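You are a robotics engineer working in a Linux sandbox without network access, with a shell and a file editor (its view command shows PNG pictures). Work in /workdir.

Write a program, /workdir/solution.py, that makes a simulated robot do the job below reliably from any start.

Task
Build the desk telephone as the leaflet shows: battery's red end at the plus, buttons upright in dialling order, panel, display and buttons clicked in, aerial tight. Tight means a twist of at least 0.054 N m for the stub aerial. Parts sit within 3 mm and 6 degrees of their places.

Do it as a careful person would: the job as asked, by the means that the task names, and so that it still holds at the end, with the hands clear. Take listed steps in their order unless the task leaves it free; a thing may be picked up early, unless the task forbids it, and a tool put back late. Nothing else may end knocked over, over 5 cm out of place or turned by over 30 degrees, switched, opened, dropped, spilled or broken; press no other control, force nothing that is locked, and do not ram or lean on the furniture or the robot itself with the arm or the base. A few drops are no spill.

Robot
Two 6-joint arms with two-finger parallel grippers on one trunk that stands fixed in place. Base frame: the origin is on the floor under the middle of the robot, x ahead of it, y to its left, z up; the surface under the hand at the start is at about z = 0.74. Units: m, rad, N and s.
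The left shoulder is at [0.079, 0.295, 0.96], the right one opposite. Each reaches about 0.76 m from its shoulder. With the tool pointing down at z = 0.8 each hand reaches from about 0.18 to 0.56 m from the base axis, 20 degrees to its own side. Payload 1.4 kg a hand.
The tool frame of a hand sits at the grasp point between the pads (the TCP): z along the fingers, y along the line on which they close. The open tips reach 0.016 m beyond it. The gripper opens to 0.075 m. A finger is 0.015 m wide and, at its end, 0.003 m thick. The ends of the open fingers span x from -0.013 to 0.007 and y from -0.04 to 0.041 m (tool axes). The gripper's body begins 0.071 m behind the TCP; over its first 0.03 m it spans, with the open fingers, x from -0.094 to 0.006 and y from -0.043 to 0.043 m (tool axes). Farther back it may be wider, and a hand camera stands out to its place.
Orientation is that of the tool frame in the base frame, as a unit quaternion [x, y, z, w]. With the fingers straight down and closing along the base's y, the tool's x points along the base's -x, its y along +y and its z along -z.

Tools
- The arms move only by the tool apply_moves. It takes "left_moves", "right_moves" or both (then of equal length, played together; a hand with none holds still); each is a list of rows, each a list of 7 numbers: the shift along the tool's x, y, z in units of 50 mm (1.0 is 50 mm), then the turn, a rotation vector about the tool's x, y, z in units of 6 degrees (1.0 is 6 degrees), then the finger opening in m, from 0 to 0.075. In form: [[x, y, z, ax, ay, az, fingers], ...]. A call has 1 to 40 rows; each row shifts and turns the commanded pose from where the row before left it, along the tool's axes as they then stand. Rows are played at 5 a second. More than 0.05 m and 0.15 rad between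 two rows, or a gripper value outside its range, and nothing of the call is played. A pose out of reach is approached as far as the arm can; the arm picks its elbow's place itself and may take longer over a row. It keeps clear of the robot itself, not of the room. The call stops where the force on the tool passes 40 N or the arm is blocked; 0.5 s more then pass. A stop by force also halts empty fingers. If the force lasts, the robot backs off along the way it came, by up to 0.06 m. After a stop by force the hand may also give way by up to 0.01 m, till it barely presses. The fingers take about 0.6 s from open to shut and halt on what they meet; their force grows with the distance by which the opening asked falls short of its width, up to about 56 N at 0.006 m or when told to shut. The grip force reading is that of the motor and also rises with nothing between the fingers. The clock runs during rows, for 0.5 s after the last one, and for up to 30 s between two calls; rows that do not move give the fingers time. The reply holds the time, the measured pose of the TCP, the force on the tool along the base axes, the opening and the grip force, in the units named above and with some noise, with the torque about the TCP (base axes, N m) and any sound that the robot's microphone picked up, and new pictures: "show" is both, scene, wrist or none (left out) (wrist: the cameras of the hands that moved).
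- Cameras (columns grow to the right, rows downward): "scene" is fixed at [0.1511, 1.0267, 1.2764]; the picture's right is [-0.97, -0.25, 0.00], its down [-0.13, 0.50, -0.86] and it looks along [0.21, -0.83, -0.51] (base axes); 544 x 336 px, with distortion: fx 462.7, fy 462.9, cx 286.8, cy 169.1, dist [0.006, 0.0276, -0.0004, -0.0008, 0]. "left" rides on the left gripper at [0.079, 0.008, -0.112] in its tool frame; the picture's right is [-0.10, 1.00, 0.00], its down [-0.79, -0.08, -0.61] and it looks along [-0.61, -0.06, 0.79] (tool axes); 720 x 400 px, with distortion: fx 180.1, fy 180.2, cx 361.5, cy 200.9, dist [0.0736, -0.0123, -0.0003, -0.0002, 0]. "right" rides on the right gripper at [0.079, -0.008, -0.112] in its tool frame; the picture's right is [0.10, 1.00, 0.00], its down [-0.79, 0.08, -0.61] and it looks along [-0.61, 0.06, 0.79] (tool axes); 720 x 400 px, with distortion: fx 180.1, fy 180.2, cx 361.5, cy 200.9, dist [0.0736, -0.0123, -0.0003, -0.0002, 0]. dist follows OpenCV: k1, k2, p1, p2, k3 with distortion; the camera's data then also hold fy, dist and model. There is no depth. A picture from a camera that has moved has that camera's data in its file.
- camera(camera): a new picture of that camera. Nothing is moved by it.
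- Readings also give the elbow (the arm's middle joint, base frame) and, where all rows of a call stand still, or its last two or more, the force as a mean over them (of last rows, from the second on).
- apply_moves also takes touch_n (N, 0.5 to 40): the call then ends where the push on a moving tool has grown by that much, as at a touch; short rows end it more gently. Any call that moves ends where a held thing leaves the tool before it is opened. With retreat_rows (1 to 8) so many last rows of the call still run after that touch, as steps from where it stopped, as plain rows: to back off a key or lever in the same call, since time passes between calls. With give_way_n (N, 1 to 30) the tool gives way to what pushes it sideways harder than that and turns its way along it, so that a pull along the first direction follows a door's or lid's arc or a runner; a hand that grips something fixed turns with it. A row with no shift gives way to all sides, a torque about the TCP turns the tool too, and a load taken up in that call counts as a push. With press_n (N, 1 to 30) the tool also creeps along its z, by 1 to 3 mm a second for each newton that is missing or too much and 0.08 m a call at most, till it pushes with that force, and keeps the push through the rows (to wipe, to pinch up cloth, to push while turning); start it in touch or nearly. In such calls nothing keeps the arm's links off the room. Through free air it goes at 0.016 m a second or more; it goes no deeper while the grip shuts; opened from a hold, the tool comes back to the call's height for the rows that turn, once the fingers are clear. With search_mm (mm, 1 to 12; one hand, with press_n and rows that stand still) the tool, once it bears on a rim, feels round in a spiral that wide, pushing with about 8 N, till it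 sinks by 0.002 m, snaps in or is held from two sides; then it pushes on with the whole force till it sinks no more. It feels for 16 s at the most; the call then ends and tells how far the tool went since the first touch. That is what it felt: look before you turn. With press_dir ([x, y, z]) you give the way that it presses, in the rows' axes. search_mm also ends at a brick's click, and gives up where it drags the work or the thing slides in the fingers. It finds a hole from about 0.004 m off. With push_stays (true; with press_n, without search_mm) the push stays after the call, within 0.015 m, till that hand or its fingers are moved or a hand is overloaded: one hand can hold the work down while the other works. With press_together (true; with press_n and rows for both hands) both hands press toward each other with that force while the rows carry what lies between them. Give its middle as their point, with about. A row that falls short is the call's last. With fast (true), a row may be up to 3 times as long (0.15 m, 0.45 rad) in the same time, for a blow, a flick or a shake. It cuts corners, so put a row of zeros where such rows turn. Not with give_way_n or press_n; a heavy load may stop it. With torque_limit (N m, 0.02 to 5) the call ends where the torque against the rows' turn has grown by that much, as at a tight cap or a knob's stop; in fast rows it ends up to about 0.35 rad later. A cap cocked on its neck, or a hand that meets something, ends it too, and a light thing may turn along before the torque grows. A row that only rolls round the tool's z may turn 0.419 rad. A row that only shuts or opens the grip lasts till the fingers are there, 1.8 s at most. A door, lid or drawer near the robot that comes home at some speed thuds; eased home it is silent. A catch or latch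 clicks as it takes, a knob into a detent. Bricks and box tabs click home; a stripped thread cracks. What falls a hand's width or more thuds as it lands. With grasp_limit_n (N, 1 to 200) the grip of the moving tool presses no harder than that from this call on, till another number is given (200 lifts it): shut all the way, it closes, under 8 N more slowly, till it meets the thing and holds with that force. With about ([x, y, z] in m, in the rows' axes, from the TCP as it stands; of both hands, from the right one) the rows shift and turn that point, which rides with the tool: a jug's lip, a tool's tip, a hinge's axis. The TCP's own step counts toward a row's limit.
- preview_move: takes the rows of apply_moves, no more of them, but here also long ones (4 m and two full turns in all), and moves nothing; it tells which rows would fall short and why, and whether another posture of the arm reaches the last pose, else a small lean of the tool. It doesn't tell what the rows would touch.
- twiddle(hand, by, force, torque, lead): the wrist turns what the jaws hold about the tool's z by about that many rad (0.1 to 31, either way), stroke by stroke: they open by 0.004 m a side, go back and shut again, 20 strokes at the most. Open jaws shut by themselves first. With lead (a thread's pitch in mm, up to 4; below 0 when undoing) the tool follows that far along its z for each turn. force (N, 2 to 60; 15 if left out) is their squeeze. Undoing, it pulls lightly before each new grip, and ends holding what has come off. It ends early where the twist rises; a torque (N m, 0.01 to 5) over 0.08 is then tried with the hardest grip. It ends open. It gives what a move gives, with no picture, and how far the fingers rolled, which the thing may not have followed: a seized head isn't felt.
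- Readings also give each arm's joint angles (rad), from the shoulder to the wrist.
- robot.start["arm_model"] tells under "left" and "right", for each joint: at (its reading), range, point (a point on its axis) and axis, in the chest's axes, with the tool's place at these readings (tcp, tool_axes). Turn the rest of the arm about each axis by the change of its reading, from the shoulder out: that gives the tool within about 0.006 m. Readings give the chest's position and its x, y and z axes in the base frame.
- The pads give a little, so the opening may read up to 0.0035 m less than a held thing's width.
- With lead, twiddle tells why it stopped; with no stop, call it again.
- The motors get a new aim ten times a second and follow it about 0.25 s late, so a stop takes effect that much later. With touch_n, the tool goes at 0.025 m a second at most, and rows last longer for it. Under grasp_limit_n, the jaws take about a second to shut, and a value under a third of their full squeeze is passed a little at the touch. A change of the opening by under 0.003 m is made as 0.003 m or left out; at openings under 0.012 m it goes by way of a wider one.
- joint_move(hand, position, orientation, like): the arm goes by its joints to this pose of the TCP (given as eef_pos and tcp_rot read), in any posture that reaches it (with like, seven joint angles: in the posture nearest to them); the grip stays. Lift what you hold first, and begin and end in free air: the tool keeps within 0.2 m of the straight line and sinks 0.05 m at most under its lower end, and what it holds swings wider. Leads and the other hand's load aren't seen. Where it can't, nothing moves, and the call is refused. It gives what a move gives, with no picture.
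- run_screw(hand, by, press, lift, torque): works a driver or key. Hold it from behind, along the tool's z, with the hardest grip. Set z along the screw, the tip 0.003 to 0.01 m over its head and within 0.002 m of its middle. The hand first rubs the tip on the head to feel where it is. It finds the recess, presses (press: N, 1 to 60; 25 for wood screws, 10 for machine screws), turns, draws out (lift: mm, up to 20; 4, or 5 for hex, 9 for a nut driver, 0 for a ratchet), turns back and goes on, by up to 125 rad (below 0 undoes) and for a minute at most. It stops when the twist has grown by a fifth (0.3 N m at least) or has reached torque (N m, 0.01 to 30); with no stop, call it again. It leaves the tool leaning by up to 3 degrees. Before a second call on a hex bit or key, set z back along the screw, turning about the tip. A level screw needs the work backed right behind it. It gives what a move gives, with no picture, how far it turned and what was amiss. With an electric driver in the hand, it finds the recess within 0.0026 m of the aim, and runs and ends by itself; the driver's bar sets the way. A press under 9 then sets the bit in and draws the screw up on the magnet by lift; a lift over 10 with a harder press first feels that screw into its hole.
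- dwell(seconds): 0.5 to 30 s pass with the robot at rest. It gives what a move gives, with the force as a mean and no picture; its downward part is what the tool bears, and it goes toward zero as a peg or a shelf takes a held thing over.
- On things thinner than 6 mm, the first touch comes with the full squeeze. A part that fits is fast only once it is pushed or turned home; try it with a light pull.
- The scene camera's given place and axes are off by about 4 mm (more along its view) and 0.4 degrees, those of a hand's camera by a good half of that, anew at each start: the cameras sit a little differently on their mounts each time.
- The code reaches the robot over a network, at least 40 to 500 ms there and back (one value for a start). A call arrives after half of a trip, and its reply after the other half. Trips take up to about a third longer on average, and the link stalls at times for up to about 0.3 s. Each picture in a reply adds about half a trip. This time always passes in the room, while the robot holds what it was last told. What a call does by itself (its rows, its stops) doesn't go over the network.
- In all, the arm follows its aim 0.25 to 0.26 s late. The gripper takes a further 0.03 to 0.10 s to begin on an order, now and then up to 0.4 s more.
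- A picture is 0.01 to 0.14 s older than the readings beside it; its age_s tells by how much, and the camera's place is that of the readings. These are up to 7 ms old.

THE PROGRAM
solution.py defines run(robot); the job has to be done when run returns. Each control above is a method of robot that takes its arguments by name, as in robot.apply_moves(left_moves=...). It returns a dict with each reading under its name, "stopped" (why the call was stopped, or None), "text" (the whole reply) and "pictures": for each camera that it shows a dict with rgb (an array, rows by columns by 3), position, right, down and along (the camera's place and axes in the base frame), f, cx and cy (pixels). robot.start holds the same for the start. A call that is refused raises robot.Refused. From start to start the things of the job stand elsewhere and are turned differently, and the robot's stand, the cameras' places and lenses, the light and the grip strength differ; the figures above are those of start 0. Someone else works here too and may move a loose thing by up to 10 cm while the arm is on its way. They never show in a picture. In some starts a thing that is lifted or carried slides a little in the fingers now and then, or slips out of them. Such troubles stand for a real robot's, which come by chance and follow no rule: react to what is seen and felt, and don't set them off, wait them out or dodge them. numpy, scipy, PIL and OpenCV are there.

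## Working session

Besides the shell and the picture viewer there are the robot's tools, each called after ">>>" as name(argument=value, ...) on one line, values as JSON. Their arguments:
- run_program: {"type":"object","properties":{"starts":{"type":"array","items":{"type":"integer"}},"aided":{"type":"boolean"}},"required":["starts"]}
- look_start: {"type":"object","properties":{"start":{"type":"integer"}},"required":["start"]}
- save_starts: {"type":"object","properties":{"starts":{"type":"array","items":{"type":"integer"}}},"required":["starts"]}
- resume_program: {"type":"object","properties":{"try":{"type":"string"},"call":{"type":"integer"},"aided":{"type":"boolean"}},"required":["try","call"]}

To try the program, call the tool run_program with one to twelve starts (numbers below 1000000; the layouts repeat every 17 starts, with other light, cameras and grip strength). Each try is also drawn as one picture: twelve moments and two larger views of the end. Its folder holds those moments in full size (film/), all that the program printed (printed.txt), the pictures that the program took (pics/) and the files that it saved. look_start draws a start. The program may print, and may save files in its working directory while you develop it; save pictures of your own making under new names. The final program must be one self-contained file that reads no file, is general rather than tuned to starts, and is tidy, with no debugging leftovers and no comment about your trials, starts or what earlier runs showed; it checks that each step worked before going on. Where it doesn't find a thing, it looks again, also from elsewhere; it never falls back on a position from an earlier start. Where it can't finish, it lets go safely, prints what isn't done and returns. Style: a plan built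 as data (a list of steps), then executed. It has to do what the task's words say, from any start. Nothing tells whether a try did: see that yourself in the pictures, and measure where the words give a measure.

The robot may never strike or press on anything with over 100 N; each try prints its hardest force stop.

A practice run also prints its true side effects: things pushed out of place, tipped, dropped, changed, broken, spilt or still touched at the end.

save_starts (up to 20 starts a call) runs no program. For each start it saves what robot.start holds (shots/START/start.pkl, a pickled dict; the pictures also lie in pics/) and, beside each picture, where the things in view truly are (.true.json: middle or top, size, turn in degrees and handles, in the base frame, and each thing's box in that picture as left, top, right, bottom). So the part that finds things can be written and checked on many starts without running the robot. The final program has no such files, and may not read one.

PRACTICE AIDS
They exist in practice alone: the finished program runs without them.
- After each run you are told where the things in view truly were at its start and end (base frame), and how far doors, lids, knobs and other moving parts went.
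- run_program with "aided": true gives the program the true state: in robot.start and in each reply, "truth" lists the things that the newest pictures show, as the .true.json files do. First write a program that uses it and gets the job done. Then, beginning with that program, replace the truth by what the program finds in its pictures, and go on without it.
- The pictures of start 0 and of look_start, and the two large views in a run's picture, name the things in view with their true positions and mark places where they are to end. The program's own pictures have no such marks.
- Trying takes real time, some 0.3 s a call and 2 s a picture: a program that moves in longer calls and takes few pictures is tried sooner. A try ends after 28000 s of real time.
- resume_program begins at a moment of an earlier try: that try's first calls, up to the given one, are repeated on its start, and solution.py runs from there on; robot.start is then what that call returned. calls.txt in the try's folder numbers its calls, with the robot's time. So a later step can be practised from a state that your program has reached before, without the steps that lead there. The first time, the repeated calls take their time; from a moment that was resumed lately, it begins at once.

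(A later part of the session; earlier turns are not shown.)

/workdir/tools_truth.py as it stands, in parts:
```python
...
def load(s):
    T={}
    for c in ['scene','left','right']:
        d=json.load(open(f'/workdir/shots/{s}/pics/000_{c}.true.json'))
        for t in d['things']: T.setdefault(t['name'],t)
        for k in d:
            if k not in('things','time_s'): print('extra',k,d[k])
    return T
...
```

```bash
cd /workdir; cat src/d_view.py src/g_parts.py
```

```text
# ---------------------------------------------------------------- pictures and fitting shapes to them

Profiles = collections.namedtuple("Profiles", "points share rate place strength contrast")
PALE, DARK, GREEN, RED, BRIGHT, OTHER = range(6)


def ramp(values, low, high):
    return np.clip((values - low) / (high - low), 0, 1)


def spread(along, about):
    """A pose's covariance from its deviations in mm and degrees (one figure or three each)."""
    return np.diag(np.r_[np.ones(3) * along * MM, np.ones(3) * about * DEG] ** 2)


def lever(origin, point):
    """Turns a nudge about `origin` into the same motion as a nudge about `point`."""
    A = np.eye(6)
    A[:3, 3:] = -np.cross(np.eye(3), point[:3, 3] - origin[:3, 3])
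    return A


class Body:
    """A shape at a believed pose. Without a `doubt` (covariance) a fit leaves it where it is."""

    def __init__(self, shape, T, doubt=None):
        self.shape, self.T, self.doubt = shape, T, doubt

    @property
    def middle(self):
        return apply(self.T, self.shape.middle)


class View:
    """A picture with its lens and its camera's believed pose."""

    def __init__(self, picture):
        self.rgb = picture["rgb"]
        self.focal = np.array([picture["f"], picture.get("fy", picture["f"])])
        self.centre = np.array([picture["cx"], picture["cy"]])
        self.lens = np.array(picture.get("dist", np.zeros(5)), float)
        axes = Rotation.from_matrix(np.array([picture["right"], picture["down"], picture["along"]]).T)
        self.T = pose(picture["position"], axes.as_matrix())
        self.doubt = self.mat_tone = None
        self.blocked = np.zeros(self.rgb.shape[:2], np.uint8)
        self.blockers = []

    def smooth(self):
        return cv2.GaussianBlur(self.rgb.astype(np.float32), (0, 0), 0.6)

    def blue(self):
        red, green, blue = cv2.split(cv2.GaussianBlur(self.smooth, (0, 0), 1.0))
        return cv2.morphologyEx(np.minimum(blue - red, 3 * (blue - green)) / (blue + red + 20), cv2.MORPH_CLOSE,
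                                np.ones((5, 5)))

    def tones(self):
        return np.log(self.smooth + 8)

    def tints(self, tones):
        """How far tones are pale, dark, green, red, pale or green, and anything but the mat's blue (on the last axis)."""
        red, green, blue = np.moveaxis(tones - self.mat_tone, -1, 0)
        greenness, light = green - (red + blue) / 2, (red + green + blue) / 3
        is_green, is_red = ramp(greenness, 0.1, 0.2), ramp(-greenness, 0.2, 0.35)
        other = np.maximum(ramp(red - blue, 0.12, 0.35), is_green)
        plain = other * (1 - is_green) * (1 - is_red)
        pale, dark = plain * ramp(light, -0.1, 0.2), plain * ramp(-light, -0.15, 0.1)
        return np.stack([pale, dark, is_green, is_red, pale + is_green, other], -1)

    def from_hand(self, mount):
        """The same picture in the tool's frame, with nothing counted as hidden."""
        view = copy.copy(self)
        view.T, view.doubt, view.blocked, view.blockers = mount, None, np.zeros_like(self.blocked), []
        return view

    def project(self, points):
        local = (points - self.T[:3, 3]) @ self.T[:3, :3]
        depth = np.maximum(local[..., 2], 1e-3)
        x, y = local[..., 0] / depth, local[..., 1] / depth
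        k1, k2, p1, p2, k3 = self.lens
        r2 = np.minimum(x * x + y * y, 6.0)
        scale = 1 + r2 * (k1 + r2 * (k2 + r2 * k3))
        u = x * scale + 2 * p1 * np.clip(x * y, -6, 6) + p2 * (r2 + 2 * np.minimum(x * x, 6))
        v = y * scale + 2 * p2 * np.clip(x * y, -6, 6) + p1 * (r2 + 2 * np.minimum(y * y, 6))
        return np.stack([u, v], -1) * self.focal + self.centre

    def rays(self, pixels):
        K = np.array([[self.focal[0], 0, self.centre[0]], [0, self.focal[1], self.centre[1]], [0, 0, 1]])
        flat = cv2.undistortPointsIter(np.array(pixels, float).reshape(-1, 1, 2), K, self.lens, None, None,
                                       (cv2.TERM_CRITERIA_COUNT, 20, 0))[:, 0]
        return unit(np.c_[flat, np.ones(len(flat))]) @ self.T[:3, :3].T

    def shows(self, points):
        """Which points lie in the picture and are not behind the gripper."""
        u, v = np.moveaxis(self.project(points), -1, 0)
        rows, columns = self.blocked.shape
        inside = (u > 4) & (v > 4) & (u < columns - 5) & (v < rows - 5)
        return inside & (self.blocked[(v * inside).astype(int), (u * inside).astype(int)] == 0)

    def hidden(self, points, but=()):
        hidden = np.zeros(len(points), bool)
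        for body in self.blockers:
            if not any(body is other for other in but):
                back = inverse(body.T)
                hidden |= body.shape.hides(apply(back, self.T[:3, 3]), apply(back, points), 0.3 * MM)
        return hidden

    def sample(self, points, image=None):
        pixels = self.project(points).astype(np.float32)
        return cv2.remap(self.smooth if image is None else image, pixels, None, cv2.INTER_CUBIC,
                         borderMode=cv2.BORDER_REPLICATE)

    def seen(self, body, but=()):
        """The indices of a body's edge points that should show."""
        shape = body.shape
        eye = apply(inverse(body.T), self.T[:3, 3])
        index = np.flatnonzero(shape.facing(eye))
        index = index[self.shows(apply(body.T, shape.points[index]))]
        index = index[~shape.hides(eye, shape.points[index])]
        return index[~self.hidden(apply(body.T, shape.points[index]), (body, *but))]

    def profiles(self, body, index, reach, image=None):
        """Looks across a body's edges, `reach` pixels to either side, in half pixels."""
        points = apply(body.T, body.shape.points[index])
        pixels = self.project(points)
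        rates = np.stack([self.project(points + 1e-5 * axis) - pixels for axis in np.eye(3)], -1) / 1e-5
        along = np.einsum("nij,nj->ni", rates, body.shape.tangents[index] @ body.T[:3, :3].T)
        density = np.minimum(1.0, np.linalg.norm(along, axis=1) * body.shape.spacing * MM / 2.5)
        along = unit(along)
        across = along[:, ::-1] * [-1, 1]
        offsets = np.arange(-np.ceil(reach) - 2.5, np.ceil(reach) + 2.6, 0.5)
        spots = pixels[:, None] + offsets[:, None] * across[:, None]
        profile = sum(cv2.remap(self.smooth if image is None else image, (spots + k * along[:, None]).astype(np.float32),
                                None, cv2.INTER_CUBIC, borderMode=cv2.BORDER_REPLICATE) for k in (-1, 0, 1)) / 3
        profile = profile.reshape(len(points), len(offsets), -1)
        step = np.linalg.norm(profile[:, 5:-3] - profile[:, 3:-5], axis=2)
        light = profile.mean(2)
        ridge = 2 * light[:, 4:-4] - light[:, :-8] - light[:, 8:]
        is_line = body.shape.kind[index, None] == LINE
        response = np.where(is_line, ridge, step)
        before, here, after = response[:, :-2], response[:, 1:-1], response[:, 2:]
        contrast = np.where(is_line, light[:, 5:-5] - np.maximum(light[:, 1:-9], light[:, 9:-1]), here)
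        contrast = np.maximum(contrast, 0) / (4 + 0.05 * np.abs(light[:, 5:-5]))
        strength = ((here > before) & (here >= after)) * contrast ** 2 / (1 + contrast ** 2)
        place = offsets[5:-5] + np.clip(0.25 * (before - after) / np.minimum(before - 2 * here + after, -1e-6), -.25, .25)
        return Profiles(points, density * body.shape.weight[index], np.einsum("ni,nij->nj", across, rates), place,
                        strength, contrast)

    def edges(self, body, index, width, image=None):
        """For edge points: the points, the pixels to the likeliest edge across them, its strength, their shares
        and the pixels across per metre."""
        found = self.profiles(body, index, 2 * width, image)
        best = np.arange(len(index)), (found.strength * (1 + 0.15 * np.log1p(found.contrast))
                                       * np.exp(-0.5 * (found.place / width) ** 2)).argmax(1)
        return found.points, found.place[best], found.strength[best], found.share, found.rate


def agreement(views, body, changes, reach):
    """How much of a body's edges lies on the pictures' edges after each of many nudges about its middle, of up to
    `reach` mm, and how much edge there was to see."""
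    scores, amount = np.zeros(len(changes)), 1e-6
    for view in views:
        index = view.seen(body)
        if len(index):
            found = view.profiles(body, index, 2 * reach + 2)
            soft = np.pad(found.strength, ((0, 0), (3, 3)))
            soft = np.max([np.roll(soft, k, axis=1) * np.exp(-0.2 * k * k) for k in range(-2, 3)], axis=0)
            rates, amount = np.c_[found.rate, np.cross(found.points - body.middle, found.rate)], amount + found.share.sum()
            for some in np.array_split(np.arange(len(changes)), len(changes) // 500 + 1):
                columns = np.clip(np.rint(2 * rates @ changes[some].T) + soft.shape[1] // 2, 0, soft.shape[1] - 1)
                scores[some] += found.share @ np.take_along_axis(soft, columns.astype(int), 1)
    return scores, amount


def snap(views, body, reach):
    """The level nudge, up to `reach` mm, that lays most of a body's edges on the pictures' edges.

    Also returns by how much that raises their share, and how much edge there was to see.
    """
    steps = np.arange(-reach, reach + 1) * MM
    turns = steps[abs(steps) < min(reach - 0.5, 600 / reach ** 2) * MM] / body.shape.radius
    changes = grid(steps, steps, [0], [0], [0], turns)
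    scores, amount = agreement(views, body, changes, reach)
    distances = np.hypot(np.linalg.norm(changes[:, :2], axis=1), changes[:, 5] * body.shape.radius)
    best = np.argmax(scores / amount - 0.05 * distances / (reach * MM))
    change = lever(pose(body.middle), body.T) @ changes[best]
    return change, (scores[best] - scores[distances < 1.1 * MM].max()) / amount, amount


def adjust(views, bodies, widths, channel=None, believed=None):
    """Moves the doubtful ones among views and bodies till the bodies' edges lie on the pictures' edges.

    Each of them gets `sure`, the covariance that is left. Returns, for each body, the share of its
    edges that the pictures bear out and how much edge there was to see.
    """
    free = [item for item in (*views, *bodies) if item.doubt is not None]
    slots = {id(item): slice(6 * k, 6 * k + 6) for k, item in enumerate(free)}
    believed = [(believed or {}).get(item, item.T) for item in free]
    prior = block_diag(*[np.linalg.inv(item.doubt) for item in free]) if free else np.zeros((0, 0))
    information, visible = prior, {}
    for round_, width in enumerate(widths):
        rows, offsets, weights, shares, owners = [np.zeros((0, len(prior)))], [[]], [[]], [[]], [[]]
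        for view, (k, body) in itertools.product(views, enumerate(bodies)):
            if round_ % 3 == 0:
                visible[id(view), k] = view.seen(body)
            if len(visible[id(view), k]):
                points, offset, strength, share, rate = view.edges(body, visible[id(view), k], width,
                                                                   channel and channel(view))
                row = np.zeros((len(points), len(prior)))
                for item, sign in ((view, -1), (body, 1)):
                    if item.doubt is not None:
                        row[:, slots[id(item)]] = sign * np.c_[rate, np.cross(points - item.T[:3, 3], rate)]
                for gathered, new in zip((rows, offsets, weights, shares, owners),
                                         (row, offset, strength * share, share, np.full(len(points), k))):
                    gathered.append(new)
        rows, offsets, weights, shares, owners = map(np.concatenate, (rows, offsets, weights, shares, owners))
        pull = prior @ np.concatenate([[]] + [gap(T, item.T) for T, item in zip(believed, free)])
        step = np.zeros(len(prior))
        for tolerance in (1.0, 0.7, 0.5, 0.5):
            trust = weights / (1 + ((offsets - rows @ step) / (tolerance * width)) ** 2) ** 2 / (0.5 * width) ** 2
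            information = prior + rows.T @ (rows * trust[:, None])
            step = np.linalg.solve(information, pull + rows.T @ (trust * offsets))
        for item in free:
            item.T = nudge(item.T, step[slots[id(item)]])
    covariance = np.linalg.inv(information)
    for item in free:
        item.sure = covariance[slots[id(item)], slots[id(item)]]
    borne = weights * np.exp(-0.5 * ((offsets - rows @ step) / 0.6) ** 2)
    amounts = np.bincount(owners.astype(int), shares, len(bodies))
    return np.bincount(owners.astype(int), borne, len(bodies)) / (amounts + 1e-6), amounts


def overlap(view, mat, doubt):
    """The nudge of the camera, within its doubt, that lays the mat's outline most tightly round the picture's blue."""
    random = np.random.default_rng(0)
    v, u = random.integers(view.blocked.shape, size=(9000, 2)).T
    v, u = v[view.blocked[v, u] == 0], u[view.blocked[v, u] == 0]
    vote = 1.15 * ramp(view.blue[v, u] / np.percentile(view.blue[v, u], 97), 0.4, 0.6) - 0.15
    rays, middle, scatter = view.rays(np.c_[u, v]).T.astype(np.float32), np.zeros(6), doubt
    for _ in range(14):
        changes = middle + random.standard_normal((160, 6)) @ np.linalg.cholesky(scatter).T
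        turned = Rotation.from_rotvec(changes[:, 3:]).as_matrix().astype(np.float32) @ rays
        eyes = (view.T[:3, 3] + changes[:, :3] - mat.T[:3, 3]).astype(np.float32)[..., None]
        hits = abs(eyes[:, :2] + turned[:, :2] * eyes[:, 2:] / np.maximum(-turned[:, 2:], 1e-3))
        scores = ((hits[:, 0] < mat.shape.high[0]) & (hits[:, 1] < mat.shape.high[1])) @ vote
        best = changes[np.argsort((changes @ np.linalg.inv(doubt) * changes).sum(1) - scores)[:24]]
        scatter = 0.2 * scatter + 0.8 * (best - middle).T @ (best - middle) / len(best)
        middle = best.mean(0)
    return middle


def grid(*axes):
    return np.array(list(itertools.product(*axes)), float)


# ---------------------------------------------------------------- the parts (mm; origin at the bottom's middle)

MAT_TOP, MAT_THICKNESS = 0.746, 0.006
KEYS = {name: (-50 + 32 * column, 14 - 27 * row)
        for row, names in enumerate([["1", "2", "3", "call"], "456", "789", "*0#"])
        for column, name in enumerate(names)}


def mat_shape():
    shape = Shape(8.0)
    shape.box(-174.6, 174.6, -429.8, 429.8, -6, 0, edges=False)
    shape.loop(rectangle(0, 0, 349.2, 859.6), 0, (0, 1), (1, 0), ROUND, 0.5)
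    shape.loop(rectangle(0, 0, 349.2, 859.6), -6, (0, -1), (1, 0), ROUND, 0.2)
    shape.loop(rectangle(0, 0, 336.2, 846.6), 0, (0, 1), (0, 1), LINE)
    return shape.done()


def base_shape():
    shape = Shape()
    shape.loop(rectangle(0, 0, 190, 180), 24, (0, 1), (1, 0))
    shape.loop(rectangle(0, 0, 190, 180), 0, (1, 0), (1, 0), weight=0.1)
    for x, y in rectangle(0, 0, 190, 180):
        shape.edge((x, y, 0), (x, y, 24), (x, 0, 0), (0, y, 0))
    shape.loop(rectangle(29, 0, 125.5, 173.5), 24, (0, 1), (-1, 0))
    shape.loop(rectangle(29, 0, 125.5, 173.5), 5, (0, 1), (-1, 0), HOLLOW, 0.5)
    shape.ring(29, 0, 125.5, 173.5, 3.2, 0, 24)
    shape.box(-95, 95, -90, 90, 0, 5, edges=False)
    shape.box(-95, -34, -90, 90, 0, 16, edges=False)
    shape.box(-95, -34, -33.8, 33.8, 0, 24, edges=False)
    for y in (-59, 59):
        shape.pocket(-66, y, 45.4, 45.4, 24, 2.5)
        shape.loop(rectangle(-66, y, 45.4, 45.4), 16, (0, 1), (-1, 0), HOLLOW, 0.5)
        shape.ring(-66, y, 45.4, 45.4, 3, 0, 21.5)
        shape.ring(-66, y, 50.4, 50.4, 3.7, 0, 24)
    shape.mark(rectangle(2, -42, 52, 38), 9)
    shape.loop(rectangle(2, -42, 47, 33), 7.9, (-1, 1), (-1, 1))
    shape.mark(rectangle(58, -42, 44, 44), 9)
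    shape.mark(circle(58, -42, 19.4, 32), 9)
    for x, y in itertools.product((-13, 71), (23, 65)):
        shape.lathe(x, y, [(4, 5), (4, 9)], foot=0)
    for x in (-14, 72):
        shape.lathe(x, 44, [(2, 5), (2, 14), (0.8, 16)], sides=12, foot=0)
    return shape.done()


def panel_shape():
    shape = Shape()
    shape.loop(rectangle(0, 0, 132, 180), 14, (0, 1), (1, 0))
    shape.loop(rectangle(0, 0, 132, 180), 4.4, (1, 0), (1, 0), weight=0.3)
    shape.box(-62, 62, -86, 86, 0, 4.4, edges=False)
    shape.box(-66, 66, -90, 90, 4.4, 7, edges=False)
    for x, y in KEYS.values():
        shape.pocket(x, y, 20.6, 14.6, 14, 1.2)
        shape.loop(rectangle(x, y, 20.6, 14.6), 7, (0, 1), (-1, 0), HOLLOW, 0.5)
    for y0, y1 in ((-90, -74.3), (-59.7, -47.3), (-32.7, -20.3), (-5.7, 6.7), (21.3, 90)):
        shape.box(-66, 66, y0, y1, 7, 13, edges=False)
    for x0, x1, y1 in ((-66, -60.3, 22), (-39.7, -28.3, 22), (-7.7, 3.7, 22), (24.3, 35.7, 22), (56.3, 66, 22),
                       (35, 57, 6.7)):
        shape.box(x0, x1, -90, y1, 7, 13, edges=False)
    shape.loop(rectangle(-14, 60, 88, 40), 24, (0, 1), (1, 0))
    shape.loop(rectangle(-14, 60, 88, 40), 14, (0, 1), (1, 0), HOLLOW, 0.5)
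    shape.pocket(-14, 60, 80.7, 32.7, 24, 1.3)
    shape.loop(rectangle(-14, 60, 80.7, 32.7), 14, (0, 1), (-1, 0), HOLLOW, 0.5)
    shape.ring(-14, 60, 80.7, 32.7, 3.6, 13, 22.9)
    shape.lathe(50, 74, [(3, 13), (3, 20), (2, 21)], sides=12, foot=0)
    return shape.done()


def battery_shape():
    shape = Shape(2.0)
    shape.box(-23, 23, -16, 16, 0, 12, foot=0.3)
    shape.edge((8.3, -16, 12), (8.3, 16, 12), UP, UP)
    return shape.done()


def speaker_shape():
    shape = Shape(2.0)
    shape.lathe(0, 0, [(18, 0), (18, 3.7)], sides=24, foot=0.5)
    shape.lathe(0, 0, [(11, 3.7), (11, 14)], sides=20, foot=0.1)
    return shape.done()


def board_shape():
    shape = Shape()
    shape.box(-50, 50, -28, 28, 0, 1.6, foot=0.3)
    shape.box(-17, 17, -14, 14, 1.6, 10.6, foot=0.1)
    for x in (-43, 43):
        shape.mark(circle(x, 0, 2.7, 8), 1.6, 0.7)
    return shape.done()


def display_shape():
    shape = Shape()
    shape.box(-40, 40, -16, 16, 0, 18, foot=0.3)
    shape.mark(rectangle(0, 3.8, 72.7, 20.3), 18)
    shape.mark(rectangle(0, -10.3, 31.7, 3.3), 18)
    return shape.done()


def button_shape():
    shape = Shape(1.5)
    shape.box(-10, 10, -7, 7, 0, 17)
    return shape.done()


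def aerial_shape():
    shape = Shape(2.0)
    shape.lathe(0, 0, [(9.2, 0), (9.2, 14)], sides=20)
    shape.lathe(0, 0, [(7.1, 14), (6.5, 67)], sides=20, foot=0)
    return shape.done()


def handset_shape():
    shape = Shape()
    for y in (-59, 59):
        shape.rounded(-22.1, 22.1, y - 22.1, y + 22.1, 0, 27, 4.9, foot=0.3)
    shape.rounded(-19, 19, -76.2, 76.2, 19.6, 36, 5.9)
    return shape.done()


def rails_shape():
    shape = Shape()
    shape.box(-50, 50, -28, 28, -8, 0)
    return shape.done()


def spot_shape():
    shape = Shape()
    shape.box(-1, 1, -1, 1, -1, 0)
    return shape.done()


def seat(x, y, z):
    return shift(x * MM, y * MM, z * MM)


def grips(tip, closing, width, pitches, cost=0.0, back=0.0, floor=-99.0):
    """Ways to hold a part, each as (the tool's pose in the part's frame, the width between the fingers, a cost).

    The fingertips lie round the point `tip`, drawn `back` along the fingers and kept above `floor`, and close along
    the part's axis `closing`. At pitch 0 they come from above; a greater pitch leans the hand toward its camera.
    """
    down = {"x": spin("z", 90), "y": spin("z", 0), "z": spin("x", 90)}[closing] @ spin("y", 180)
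    return [(seat(*tip[:2], max(tip[2], floor + 6.4 * abs(np.sin(pitch * DEG)))) @ down @ spin("z", flip)
             @ spin("y", -pitch) @ shift(z=-TIP - back * MM), width * MM, cost) for flip in (0, 180) for pitch in pitches]


class Kind:
    """What parts of one sort have in common.

    `paint` lists patches (middle and size, in mm) with their tint, and `sides` the ways they may lie, each with the
    height where their outline is crispest. Turned about their upright by one of the `twins` (degrees), they are as
    before. They may be let go on the mat while they still lean by `slack` degrees.
    """

    def __init__(self, shape, ways, paint=(), sides=(), twins=(0,), slack=0):
        self.shape, self.sides = shape, sides
        ways = [way for way in ways if shape.distance(apply(way[0], hand_points(75)[1])).min() > 0.008]
        self.tools, self.widths, self.costs = map(np.array, zip(*ways))
        self.twins = np.array([spin("z", degrees) for degrees in twins])
        self.paint = [((middle + grid(*[(-0.5, 0, 0.5)] * 3) * size) * MM, tint) for middle, size, tint in paint]
        tips = self.tools @ shift(z=TIP)
        between = np.linalg.inv(tips)[:, None] @ tips
        tilts = np.degrees(np.arccos(np.clip(between[..., 2, 2], -1, 1)))
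        tilts[(between[..., 1, 1] < 0.999) | (abs(between[..., :3, 3]).max(-1) > 0.002) | (tilts > slack + 1)] = np.inf
        self.neighbours, self.tilts = np.argsort(tilts)[:, :5], np.sort(tilts)[:, :5]


LEANS, ALL_ROUND, UPRIGHT = range(-30, 41, 10), range(-180, 180, 10), np.eye(4)
MAT = mat_shape()
BASE = Kind(base_shape(), grips((-64.4, 0, 12), "x", 61.3, LEANS, 0.3) + grips((93.4, 0, 10), "x", 3.3, LEANS, 0.2)
            + grips((0, 88.4, 10), "y", 3.3, LEANS) + grips((0, -88.4, 11), "y", 3.3, LEANS),
            [((0, 0, 15), (160, 150, 0), PALE)], [(UPRIGHT, 24)])
PANEL = Kind(panel_shape(), grips((-8, 60, 16.5), "y", 40, LEANS, floor=15)
             + grips((28.2, 60, 16.5), "x", 3.6, LEANS, 0.5, floor=15),
             [((0, 0, 14), (110, 160, 0), DARK)], [(UPRIGHT, 14)])
BATTERY = Kind(battery_shape(), grips((0, 0, 6.5), "y", 32, LEANS) + grips((0, 0, 6.5), "x", 46, LEANS, 0.1),
               [((-7, 0, 12), (26, 25, 0), GREEN), ((16, 0, 12), (8, 24, 0), RED)], [(UPRIGHT, 12)], slack=10)
SPEAKER = Kind(speaker_shape(), grips((0, 0, 7), "y", 22, LEANS, floor=5),
               [((0, 0, 14), (10, 10, 0), OTHER), ((0, 0, 4), (22, 22, 0), OTHER)], [(UPRIGHT, 3)], range(0, 360, 15), 10)
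BOARD = Kind(board_shape(), grips((0, 0, 4.5), "y", 28, LEANS, floor=2.8)
             + grips((0, 0, 4.5), "x", 34, LEANS, 0.05, floor=2.8),
             [((side * 35, 0, 1.6), (20, 44, 0), GREEN) for side in (-1, 1)], [(shift(z=0.008), 9), (UPRIGHT, 3)],
             slack=10)
DISPLAY = Kind(display_shape(), grips((0, 0, 12.5), "y", 32, LEANS, floor=11.7),
               [((0, 4, 18), (60, 12, 0), PALE)] + [((side * 28, -11, 18), (14, 4, 0), DARK) for side in (-1, 1)],
               [(UPRIGHT, 17)], slack=10)
BUTTON = Kind(button_shape(), grips((0, 0, 8.5), "x", 20, ALL_ROUND, 0.0, 1.5)
              + grips((0, 0, 8.5), "y", 14, ALL_ROUND, 0.05, 1.5) + grips((0, 0, 8.5), "z", 17, ALL_ROUND, 0.1, 1.5),
              [((0, 0, 8.5), (16, 10, 13), BRIGHT)], [(UPRIGHT, 17), (spin("x", 90), 14), (spin("y", 90), 20)], slack=20)
AERIAL = Kind(aerial_shape(), grips((0, 0, 35), "x", 13.6, [0]) + grips((0, 0, 38), "x", 13.6, [-55, -45, 45, 55])
              + grips((0, 0, 32), "x", 13.8, [-125, -110, -90, -70, 70, 90, 110, 125], 0.0, -3.0),
              [((0, 0, 34), (6, 6, 58), DARK)], [(spin("x", 92.5), 9), (UPRIGHT, 9)], range(0, 360, 15))
HANDSET = Kind(handset_shape(), grips((0, 0, 14), "x", 38, LEANS) + grips((0, -20, 14), "x", 38, LEANS, 0.3)
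               + grips((0, 20, 14), "x", 38, LEANS, 0.3), [((0, 0, 36), (24, 140, 0), PALE)], [(UPRIGHT, 29)], (0, 180))
CASED = Kind(BASE.shape.joined(PANEL.shape, seat(29, 0, 19.8)), grips((-91.8, 59, 18), "x", 6.3, [0]),
             [((-64, 0, 24), (50, 160, 0), PALE), ((29, 0, 34), (120, 160, 0), DARK)], [(UPRIGHT, 29)])
SPOT = Kind(spot_shape(), grips((0, 0, 0), "y", 0, LEANS, floor=0), twins=range(0, 180, 15))


class Part(Body):
    """A part with its `seat` in the base's frame, which it enters `depth` (mm) before it is home.

    One that clicks in has a `spot` to press on. `misses` counts the pictures in a row that have not borne it out,
    `fumbles` the times that the fingers have failed to take it, and `screwed` how far (rad) it has been screwed on.
    """

    def __init__(self, name, kind, place=None, depth=0, spot=None):
        super().__init__(kind.shape, None)
        self.name, self.kind, self.seat, self.depth, self.spot = name, kind, place, depth * MM, spot
        self.fitted, self.raised, self.leeway = False, 0.0, None
        self.misses, self.fumbles, self.screwed, self.last_seen = 0, 0, 0.0, None
        self.evidence, self.margins = np.zeros((len(KEYS), 4)), (0, 0)

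    def lose(self, near):
        """Forgets where the part is and how it lies, but for a point that it should be near."""
        self.T, self.last_seen, self.misses = None, near, 0
        self.evidence, self.margins = 0 * self.evidence, (0, 0)

    def trust(self, within):
        """Lets the part count as a landmark that lies `within` so many mm of where it is believed."""
        A = lever(pose(self.middle), self.T)
        self.leeway = A @ spread(within, within * MM / max(self.shape.radius, 0.03) / DEG) @ A.T


def all_parts():
    parts = [Part("base", BASE), Part("speaker", SPEAKER, seat(58, -42, 5), 4),
             Part("battery", BATTERY, seat(2, -42, 5), 4), Part("board", BOARD, seat(29, 44, 9), 7),
             Part("panel", PANEL, seat(29, 0, 19.8), 4.4, seat(-2, 0.5, 14)),
             Part("display", DISPLAY, seat(15, 60, 33.8), 10, seat(0, 0, 18)),
             Part("aerial", AERIAL, seat(79, 74, 35.3), 5.5), Part("handset", HANDSET, seat(-66, 0, 16), 8)]
    parts += [Part("button " + key, BUTTON, seat(29 + x, y, 26.8), 7, seat(0, 0, 17)) for key, (x, y) in KEYS.items()]
    return {part.name: part for part in parts}
```

```bash
cd /workdir; cat dev/harness.py dev/state.py dev/resume.sh dev/n.sh; cat src/a_geo.py; sed -n 95,140p src/ka_read.py
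```

```text
import pickle, time, traceback, io, zlib, base64, resource
class Rec:
    "logs every call without its pixels"
    now = None
    def __init__(s, robot): s.r, s.start, s.Refused, s.log, s.n = robot, robot.start, robot.Refused, [], 0; Rec.now = s
    def __getattr__(s, name):
        def call(**kw):
            r = getattr(s.r, name)(**kw); s.n += 1
            s.log.append((name, kw, {**r, 'pictures': {k: {a: b for a, b in p.items() if a != 'rgb'} for k, p in r.get('pictures', {}).items()}}))
            return r
        return call
np.set_printoptions(precision=2, suppress=True, linewidth=170)
NOTES = []
def note(*a): NOTES.append(' '.join(map(str, ('#%d' % Rec.now.n, *a))))
def mmdeg(d): return (np.asarray(d)/np.repeat([MM,DEG],3)).round(1)
def extra(r):
    return ' | '.join(l for l in r['text'].split('\n') if not re.match(r'(t:|left|right|chest|truth|picture)',l))[:400]
class Pk(pickle.Pickler):
    def persistent_id(s, o):
        if o is Rec.now: return ('robot',)
        for k, v in globals().items() if isinstance(o, (Kind, Shape, type)) else ():
            if v is o and (not isinstance(o, type) or o.__module__ == __name__): return ('g', k)
            if isinstance(v, Kind) and v.shape is o: return ('s', k)
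        if isinstance(o, dict) and 'rgb' in o: return ('none',)
class Unpk(pickle.Unpickler):
    def persistent_load(s, p):
        return Rec.now if p[0] == 'robot' else globals()[p[1]] if p[0] == 'g' else globals()[p[1]].shape if p[0] == 's' else None
STATES = {}
_carry_out = carry_out
def carry_out(world, step):
    if step is not PLAN[0]:
        try:
            f = io.BytesIO(); Pk(f).dump((step.title, world)); STATES.setdefault(Rec.now.n, (step.title, zlib.compress(f.getvalue())))
        except Exception as e: note('no state', repr(e))
    note('STEP', step.title)
    return _carry_out(world, step)
def resumed(robot):
    title, world = Unpk(io.BytesIO(zlib.decompress(base64.b85decode(STATE)))).load()
    for name, fresh in all_parts().items():
        for k, v in vars(fresh).items():
            if k in ('seat', 'depth', 'spot') or not hasattr(world.parts[name], k): setattr(world.parts[name], k, v)
    globals().get('prepare', lambda world: None)(world)
    steps = PLAN[[s.title for s in PLAN].index(title):]
    for step in steps[:globals().get('STEPS', 99)]:
        if not carry_out(world, step):
            carry_out(world, PLAN[-1]); print('Not done:', step.title); return
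    print('resumed to the end')
def run(robot):
    R = Rec(robot); t = time.process_time()
    try: (resumed if 'STATE' in globals() else main)(R)
    except Exception: note(traceback.format_exc()); print(traceback.format_exc()[-300:])
    finally:
        print('calls', R.n, 'cpu %.0f' % (time.process_time()-t), 'MB', resource.getrusage(0).ru_maxrss // 1024)
        pickle.dump((robot.start, R.log), open('rec.pkl', 'wb')); open('notes.txt', 'w').write('\n'.join(NOTES) + '\n')
        pickle.dump(STATES, open('states.pkl', 'wb'))
"state(run, title): the World at a step's start, under the present code"
import sys; sys.path.insert(0,'/workdir/dev')
from replay import *
import zlib
def state(run,title,m=None):
    m=m or module('/workdir'); d=rundir(run); S=pickle.load(open(d+'/states.pkl','rb'))
    n=[k for k,v in S.items() if title in v[0]][0]
    F=Fake(d); F.k=n; R=m.Rec(F); R.n=n
    t,W=m.Unpk(io.BytesIO(zlib.decompress(S[n][1]))).load()
    for name,fresh in m.all_parts().items():
        for k,v in vars(fresh).items():
            if k in ('seat','depth','spot') or not hasattr(W.parts[name],k): setattr(W.parts[name],k,v)
    m.note=lambda *a: print(*a)
    return m,W
#!/bin/bash
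# resume.sh RUN 'step title part' [steps] [extra.py]: a build that goes on from that step's saved state; prints the call
cd /workdir
python - "$@" <<'P'
import sys,pickle,base64,glob
d=sorted(glob.glob(f'/workdir/runs/{sys.argv[1]}*'))[0]; S=pickle.load(open(d+'/states.pkl','rb'))
n=[k for k,v in S.items() if sys.argv[2] in v[0]][0]
open('/tmp/state.py','w').write('STATE = %r\nSTEPS = %s\n'%(base64.b85encode(S[n][1]),sys.argv[3] if len(sys.argv)>3 else 99)); print(d,'call',n,S[n][0],len(S[n][1]))
P
dev/mk.sh /tmp/state.py ${@:4}
#!/bin/bash
# n.sh run a b [all]
awk -v a=$2 -v b=$3 '{n=substr($1,2)+0} n>=a&&n<=b' /workdir/runs/$1*/notes.txt | { if [ -z "$4" ]; then grep -v "seen mat"; else cat; fi; } | sed 's/np.float64//g; s/  */ /g' | cut -c1-${W:-200}
import collections
import copy
import functools
import itertools
import re

import cv2
import numpy as np
from scipy import fft
from scipy.linalg import block_diag
from scipy.ndimage import minimum
from scipy.optimize import linear_sum_assignment
from scipy.spatial import ConvexHull
from scipy.spatial.transform import Rotation

MM = 0.001
DEG = np.pi / 180
UP = np.array([0.0, 0.0, 1.0])


# ---------------------------------------------------------------- poses (4 x 4 matrices)

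def unit(v):
    return v / (np.linalg.norm(v, axis=-1, keepdims=True) + 1e-12)


def rotation(vector):
    return cv2.Rodrigues(np.asarray(vector, float))[0]


def rotvec(matrix):
    return Rotation.from_matrix(matrix[:3, :3]).as_rotvec()


def pose(position=(0, 0, 0), turn=None):
    T = np.eye(4)
    T[:3, 3] = position
    if turn is not None:
        T[:3, :3] = turn
    return T


def shift(x=0.0, y=0.0, z=0.0):
    return pose((x, y, z))


def spin(axis, degrees):
    return pose(turn=rotation(np.eye(3)["xyz".index(axis)] * degrees * DEG))


def flat_pose(x, y, z, yaw):
    return shift(x, y, z) @ spin("z", yaw)


def inverse(T):
    return pose(-T[:3, :3].T @ T[:3, 3], T[:3, :3].T)


def apply(T, points):
    return np.asarray(points, float) @ T[:3, :3].T + T[:3, 3]


def nudge(T, d):
    """T shifted by d[:3] and turned by d[3:] about its own origin, both in the outer axes."""
    return pose(T[:3, 3] + d[:3], rotation(d[3:]) @ T[:3, :3])


def gap(A, B):
    """The nudge that takes B to A."""
    return np.r_[A[:3, 3] - B[:3, 3], rotvec(A[:3, :3] @ B[:3, :3].T)]


def yaw_of(T):
    return np.degrees(np.arctan2(T[1, 0], T[0, 0]))


def wrap(degrees, period=360.0):
    return (degrees + period / 2) % period - period / 2


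def angle_between(a, b):
    return np.degrees(np.arccos(np.clip(np.dot(unit(a), unit(b)), -1, 1)))


    return len(light) * abs(np.linalg.det(scale)) / 12 * np.log((light @ light + grain) / (misfits + grain))


def read_button(view, part):
    """Adds what a picture shows to a button's evidence for each key and each of the four ways round."""
    if np.linalg.norm(view.T[:3, 3] - part.middle) > 0.25 or not view.shows(part.middle[None])[0]:
        return
    own = copy.copy(view)
    own.blockers = [body for body in view.blockers if body is not part]
    seen = Body(part.shape, part.T, spread(1.5, 1))
    if adjust([own], [seen], (1.5, 1, 1))[0][0] < 0.35:
        return
    green = view.tints(view.sample(apply(seen.T, BUTTON.paint[0][0])[None], view.tones))[..., GREEN].mean()
    part.evidence[list(KEYS).index("call")] += CERTAIN * np.clip(4 * green - 1, -1, 1)
    for end in (0, 2):
        votes = [legible(own, part, seen.T @ flip) for flip in FLIPS[end:end + 2]]
        if votes[0] is not None and votes[1] is not None:
            floor = max(np.max(votes), 0) - CERTAIN
            part.evidence[:, end:end + 2] += np.maximum(np.transpose(votes), floor) - max(floor, 0)


def name_buttons(world):
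    """Gives the loose buttons the names and the ways round that suit the evidence best.

    Each gets `margins`: by how much it is sure which end is its top, and which button it is and which way it faces.
    """
    loose = [part for part in world.parts.values() if part.kind is BUTTON and not part.fitted]
    places = [(part.name, part.seat) for part in loose]
    keys = [list(KEYS).index(name.split()[1]) for name, _ in places]
    scores = np.array([part.evidence.max(1)[keys] for part in loose]).reshape(len(loose), len(loose))

    def best(table):
        pairs = linear_sum_assignment(table, maximize=True)
        return pairs[1], table[pairs].sum()

    choice, total = best(scores)
    for k, (part, j) in enumerate(zip(loose, choice)):
        part.name, part.seat = places[j]
        world.parts[part.name] = part
        way = part.evidence[keys[j]].argmax()
        part.evidence = part.evidence[:, np.arange(4) ^ way]
        part.T = part.T if part.T is None else part.T @ FLIPS[way]
        others = scores.copy()
        others[k, j] -= 1000
        own = part.evidence[keys[j]]
        part.margins = own[0] - own[2:].max(), min(own[0] - own[1:].max(), total - best(others)[1])
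```

```bash
cd /workdir; ls runs | tail -8; grep -n "TROUBLE\|STEP fit the panel\|STEP fit the display" runs/034*115*/notes.txt; python - <<'E'
import pickle,glob
for d in sorted(glob.glob('/workdir/runs/034*')):
    try: s,log=pickle.load(open(d+'/rec.pkl','rb'))
    except Exception as e: continue
    for i,(n,kw,r) in enumerate(log):
        for k in r:
            if 'reach' in k or 'short' in k: print(d[-12:],i+1,k,repr(r[k])[:260])
E
```

```text
033_start113
033_start114
034_start115
034_start116
034_start117
034_start118
034_start120
034_start121
120:#105 STEP fit the panel
148:#136 TROUBLE fit the panel the panel has not stayed in its seat
191:#190 TROUBLE fit the panel the panel does not click in
218:#218 TROUBLE fit the panel the panel has not stayed in its seat
247:#256 STEP fit the display
034_start117 919 left hand out of reach, approached as far as the arm can "row 1 (row 1: the arm can't take that pose from this posture; short by 0.022 m and 0.0 rad)"
034_start118 666 right hand out of reach, approached as far as the arm can 'row 2 (row 2: joint 4 at its end (1 is at the shoulder); short by 0.03 m and 0.0 rad)'
034_start118 667 right hand out of reach, approached as far as the arm can 'row 1 (row 1: joint 4 at its end (1 is at the shoulder); short by 0.018 m and 0.0 rad)'
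034_start121 642 right hand out of reach, approached as far as the arm can 'row 10 (row 10: joint 4 at its end (1 is at the shoulder); short by 0.011 m and 0.035 rad)'
034_start121 644 right hand out of reach, approached as far as the arm can 'row 1 (row 1: joint 4 at its end (1 is at the shoulder); short by 0.038 m and 0.017 rad)'
034_start121 697 right hand out of reach, approached as far as the arm can 'row 4 (row 4: joint 4 at its end (1 is at the shoulder); short by 0.01 m and 0.017 rad)'
034_start121 698 right hand out of reach, approached as far as the arm can 'row 1 (row 1: joint 4 at its end (1 is at the shoulder); short by 0.006 m and 0.105 rad)'
034_start121 699 right hand out of reach, approached as far as the arm can 'row 1 (row 1: joint 4 at its end (1 is at the shoulder); short by 0.021 m and 0.0 rad)'
```

```bash
cd /workdir; W=170 dev/n.sh 034_start115 105 256; python - <<'E'
import pickle,glob
for d,ii in (('034_start118',(665,666,667,668)),('034_start121',(641,642,643,644,645,696,697,698,699)),('034_start117',(918,919,920))):
    s,log=pickle.load(open('/workdir/runs/'+d+'/rec.pkl','rb'))
    for i in ii:
        n,kw,r=log[i-1]; side='left' if 'left_moves' in kw else 'right'
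        print(d[-3:],i,len(kw.get(side+'_moves',[])),r['stopped'],r[side+'_eef_pos'],r[side+'_joint angles'],[l for l in r['text'].split('\n') if 'reach' in l or 'rows' in l][:2])
E
```

```text
#105 done board 0.81 [ 0.3 -0.7 -0.1 -0.2 -0.2 0.1] []
#105 STEP fit the panel
#105 hop panel 0.00 None [0 0]
#108 take panel left lean 0 sup 0.54 [ 0.1 -0.3 0.1 -0. 0.5 0.1]
#113 grip [-0.3 -1. 0.1 0.1 0.3 0.1] w 39.2 sup 0.51 [ 0. -0.1 0.2 0.2 -0. 0.3] sz 0.34
#116 held 0.52 -> 0.52 [ 0.1 -0. 0.1 -0. 0.1 -0. ] 0.00
#116 sight off [-3.6 1. 15.3 0.6 0.9 0.7] push -2.46
#118 held 0.50 -> 0.51 [ 0.2 -0.1 -0. 0. 0.1 -0.1] 0.00
#118 sight off [-1.3 -1.9 10.9 -0.2 0.2 0.1] push -1.6
#121 settled in 3 [ 0.4 -0. 1. -0.5 -0.1 -0.2]
#122 kin [ 0.7 2.1 1.6 0.2 -0.3 -0.3] 
#123 press 1.5 [-0.16, -0.79, 6.35] [332. 71.3 797.8] 
#124 press 3.0 [-1.31, -0.47, 9.77] [332. 71.4 797.2] 
#125 held 0.37 -> 0.51 [ 0.7 -0. -0.1 0.1 1.7 -0.2] 0.17
#125 sight off [ 0.4 2.5 1.9 0.3 -0.6 -0.5] push 9.71
#126 press 4.0 [0.06, -0.84, 17.46] [331.8 71.7 796.5] 
#127 press 6.2 [0.94, -2.18, 22.97] [331.4 72.1 796. ] 
#128 press 7.7 [1.4, -2.37, 23.71] [330.7 73.2 795.3] 
#132 done panel 0.52 [-0.2 3.5 1.3 2.3 -0.4 0.2] []
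#134 done panel 0.51 [-0. 3.9 1.4 2.4 -0.5 0. ] []
#136 done panel 0.50 [-0.2 3.8 1.3 2.3 -0.3 -0. ] []
#136 TROUBLE fit the panel the panel has not stayed in its seat
#140 check panel 0.53 [-0.03 -0.5 -0.21]
#140 hop panel 0.00 None [0 0]
#142 take panel left lean 2 sup 0.51 [-0. 0.6 0. -0.1 0.1 -0.1]
#146 grip [ 0.1 -0.5 0.4 0.1 0.2 -0.3] w 39.2 sup 0.50 [ 0.4 -0.1 -0.3 -0. 0. -0.1] sz 0.39
#149 held 0.51 -> 0.52 [ 0. -0. 0. -0. -0. 0.] 0.00
#149 sight off [-3.7 1.1 16.6 0.7 0.7 0.2] push -2.34
#151 held 0.50 -> 0.51 [ 0.1 -0. -0.1 0. -0.1 0. ] 0.00
#151 sight off [ 0.7 -1.9 12.9 -0.3 -0.1 0.1] push -0.03
#153 settled in 2 [ 0.5 0. -0.1 -0.4 -0.4 0.1]
#154 kin [ 0.6 1.9 1.7 0.1 -0.4 -0.1] 
#155 press 1.5 [0.62, -2.09, 7.07] [331.8 72.2 797.7] 
#156 held 0.41 -> 0.50 [ 0.5 -0. -0.3 0.1 1.4 -0. ] 0.09
#156 sight off [ 0.5 2.7 2.1 -0.1 -0.4 -0.3] push 7.21
#157 press 4.0 [0.28, -2.1, 13.48] [331.9 72.4 796.2] 
#158 press 7.5 [-0.86, -0.29, 21.33] [331.5 72.7 795.5] 
#159 press 9.0 [-1.11, -0.53, 26.41] [331.3 73. 795.1] 
#163 done panel 0.52 [-0.4 3.6 1.2 2.3 -0.5 0.1] []
#165 done panel 0.44 [-0.2 1.4 1.5 2.3 -0.3 0.2] []
#171 press 4.0 [0.74, -1.67, 10.03] [392.1 77.5 796.7] 
#172 press 8.0 [-0.77, -1.55, 15.32] [391.7 77.8 796. ] 
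#173 press 12.0 [-0.94, -3.06, 22.63] [391.4 78.4 795.1] 
#174 press 13.8 [-1.49, -3.69, 24.87] [390.4 79.2 794.3] 
#175 press 15.3 [-1.06, -3.83, 27.28] [389.8 79.7 793.7] 
#181 press 4.0 [-2.07, 1.08, 8.04] [391.5 77. 795.8] 
#182 press 8.0 [-0.77, -1.34, 14.79] [391.5 77.7 795. ] 
#183 press 12.0 [-1.9, -1.42, 20.19] [391.2 77.7 794.4] 
#184 press 16.0 [-2.63, -2.49, 26.56] [390.5 78.5 793.2] 
#185 press 18.8 [-2.5, -3.21, 28.51] [389.2 79.6 791.6] 
#186 press 21.0 [-2.04, -3.96, 29.34] [388.8 80. 790.3] 
#187 press 22.9 [-1.35, -4.22, 30.44] [388.2 80.7 789. ] 
#188 press 24.4 [-3.89, -3.11, 32.13] [388.3 80.9 788.4] 
#189 press 25.9 [-4.39, -2.96, 34.05] [388.1 80.8 788. ] 
#190 TROUBLE fit the panel the panel does not click in
#192 hop panel 0.00 None [0 0]
#194 take panel left lean 3 sup 0.51 [ 0.4 0.4 -0.1 0. -0.1 -0. ]
#198 grip [ 0.1 -0.3 0.2 -0. -0.4 0.2] w 39.2 sup 0.50 [-0.1 -0.1 0.3 0.3 0.1 0.4] sz 0.38
#201 held 0.51 -> 0.51 [ 0.2 -0. -0.2 0.1 -0.1 0. ] 0.00
#201 sight off [-4.5 1.1 17.3 0.6 0.7 0.2] push -2.47
#203 held 0.50 -> 0.51 [ 0.2 -0.1 -0.2 0.1 -0.1 0. ] 0.00
#203 sight off [ 1.2 -2.5 12.2 -0.3 -0.4 0.1] push -0.27
#204 settled in 1 [ 0.5 -0.1 0.7 -0.3 -0.4 0.1]
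#205 kin [ 0.7 1.4 1.8 0.1 -0.5 -0.2] 
#206 press 1.5 [-2.41, -1.39, 7.87] [332.1 73.1 797.4] 
#207 held 0.36 -> 0.52 [ 0.9 -0. -0.5 0.1 2.1 -0.1] 0.23
#207 sight off [ 0.4 2.6 1.1 0.1 -0.4 -0.4] push 6.94
#208 press 4.0 [0.51, -1.05, 14.88] [331.6 73.3 796.6] 
#209 press 7.0 [-0.96, 0.39, 21.02] [331.2 73.1 796. ] 
#210 press 8.5 [-0.81, 0.35, 24.17] [331. 72.9 795.7] 
#214 done panel 0.52 [-0.1 3.5 1.2 2.3 -0.4 0.1] []
#216 done panel 0.50 [-0.2 4.2 1.2 2.1 -0.5 0.1] []
#218 done panel 0.51 [-0.2 4.1 1.4 2.3 -0.3 -0. ] []
#218 TROUBLE fit the panel the panel has not stayed in its seat
#220 hop panel 0.00 None [0 0]
#222 take panel left lean 2 sup 0.51 [-0.1 -0.4 -0.2 -0. -0.2 0. ]
#227 grip [ 0.4 0.2 0.1 -0. 0.1 0.1] w 39.2 sup 0.49 [ 0.2 -0. -0.3 -0. 0. 0. ] sz 0.37
#230 held 0.51 -> 0.52 [ 0.2 -0.1 -0.2 0.1 -0.1 0. ] 0.00
#230 sight off [-3.6 1.5 17.2 0.5 1. -0.1] push -2.22
#232 held 0.50 -> 0.50 [ 0.2 -0.1 -0.1 0.1 -0.1 0. ] 0.00
#232 sight off [-0.5 0.7 12.6 -0.6 0.2 -0.1] push -0.79
#235 settled in 3 [-0.2 -0.5 0.8 -0.4 0.3 -0.1]
#236 kin [ 0. 1.8 0.8 0.1 0.2 -0.2] 
#237 press 1.5 [-1.21, 0.39, 7.67] [332. 69.7 796.7] 
#238 held 0.51 -> 0.52 [ 0.2 -0.1 -0.2 0.1 -0.1 -0. ] 0.00
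#238 sight off [ 0.6 0.8 0.8 0.6 -0.4 -0.2] push 8.65
#239 press 4.0 [-1.37, 0.07, 15.67] [331.8 70. 795.7] 
#240 press 6.8 [-3.11, 1.01, 20.57] [331.9 70.5 795.1] 
#241 press 8.3 [-1.76, -0.41, 22.47] [331.8 70.8 794.7] 
#242 press 9.8 [-2.74, 0.14, 25.5] [331.8 70.8 794.4] 
#246 done panel 0.51 [ 0.8 0.3 0.5 0.1 -0.3 -0. ] []
#252 press 4.0 [-0.41, -0.21, 7.22] [391.9 75.9 795.7] 
#253 press 8.0 [-2.98, 0.92, 13.9] [391.9 76.4 794.9] 
#254 press 12.0 [-2.3, -0.72, 20.13] [391.9 76.5 794.2] 
#255 press 14.6 [-1.59, -2.46, 23.93] [391.6 76.4 793. ] heard: snap
#256 STEP fit the display
#256 hop display 1.67 12 [0 0]
118 665 1 None [0.4563, -0.2734, 0.7797] [0.213, 1.239, 0.0, 0.833, 1.438, 1.81, -0.445] []
118 666 23 None [0.4579, -0.2738, 0.8037] [0.213, 1.166, 0.0, 0.867, 1.447, 1.812, -0.445] ['right hand out of reach, approached as far as the arm can: row 2 (row 2: joint 4 at its end (1 is at the shoulder); short by 0.03 m and 0.0 rad)']
118 667 1 None [0.4554, -0.2749, 0.8121] [0.211, 1.136, 0.0, 0.892, 1.45, 1.815, -0.45] ['right hand out of reach, approached as far as the arm can: row 1 (row 1: joint 4 at its end (1 is at the shoulder); short by 0.018 m and 0.0 rad)']
118 668 22 None [0.4392, -0.3214, 0.8042] [-0.326, 0.949, 0.0, 1.349, 1.173, 1.152, 0.974] []
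121 641 1 None [0.3903, 0.0185, 0.8226] [0.757, 0.89, 0.0, 1.157, 0.986, 1.677, 0.529] []
121 642 16 None [0.3984, -0.2611, 0.8422] [0.073, 0.988, 0.0, 1.089, 1.518, 1.553, 0.258] ['right hand out of reach, approached as far as the arm can: row 10 (row 10: joint 4 at its end (1 is at the shoulder); short by 0.011 m and 0.035 rad)']
121 643 3 None [0.396, -0.2611, 0.8428] [0.072, 0.986, 0.0, 1.094, 1.524, 1.546, 0.248] []
121 644 1 None [0.3959, -0.2614, 0.8436] [0.07, 0.984, 0.0, 1.094, 1.525, 1.546, 0.248] ['right hand out of reach, approached as far as the arm can: row 1 (row 1: joint 4 at its end (1 is at the shoulder); short by 0.038 m and 0.017 rad)']
121 645 4 None [0.3762, -0.2979, 0.8093] [-0.052, 1.075, 0.0, 1.145, 1.504, 1.508, 0.195] []
121 696 1 None [0.5477, -0.3751, 0.7901] [-0.016, 1.25, 0.0, 0.656, 1.431, 2.225, 1.847] []
121 697 40 None [0.492, -0.377, 0.9181] [-0.023, 0.808, 0.0, 0.977, 1.532, 2.224, 1.834] ['right hand out of reach, approached as far as the arm can: row 4 (row 4: joint 4 at its end (1 is at the shoulder); short by 0.01 m and 0.017 rad)']
121 698 9 None [0.4891, -0.3788, 0.9179] [-0.028, 0.805, 0.0, 0.984, 1.531, 2.222, 1.81] ['right hand out of reach, approached as far as the arm can: row 1 (row 1: joint 4 at its end (1 is at the shoulder); short by 0.006 m and 0.105 rad)']
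121 699 1 None [0.4887, -0.3786, 0.9219] [-0.028, 0.792, 0.0, 0.99, 1.531, 2.22, 1.806] ['right hand out of reach, approached as far as the arm can: row 1 (row 1: joint 4 at its end (1 is at the shoulder); short by 0.021 m and 0.0 rad)']
117 918 3 None [0.583, 0.1577, 0.8315] [0.182, 1.239, 0.0, 0.475, 1.321, 1.049, -1.422] []
117 919 2 None [0.589, 0.1565, 0.8409] [0.183, 1.292, 0.0, 0.333, 1.386, 1.049, -1.422] ["left hand out of reach, approached as far as the arm can: row 1 (row 1: the arm can't take that pose from this posture; short by 0.022 m and 0.0 rad)"]
117 920 21 None [0.2286, 0.4415, 1.0056] [-0.649, -0.026, 0.0, 1.752, 1.421, 1.59, -0.173] []
```

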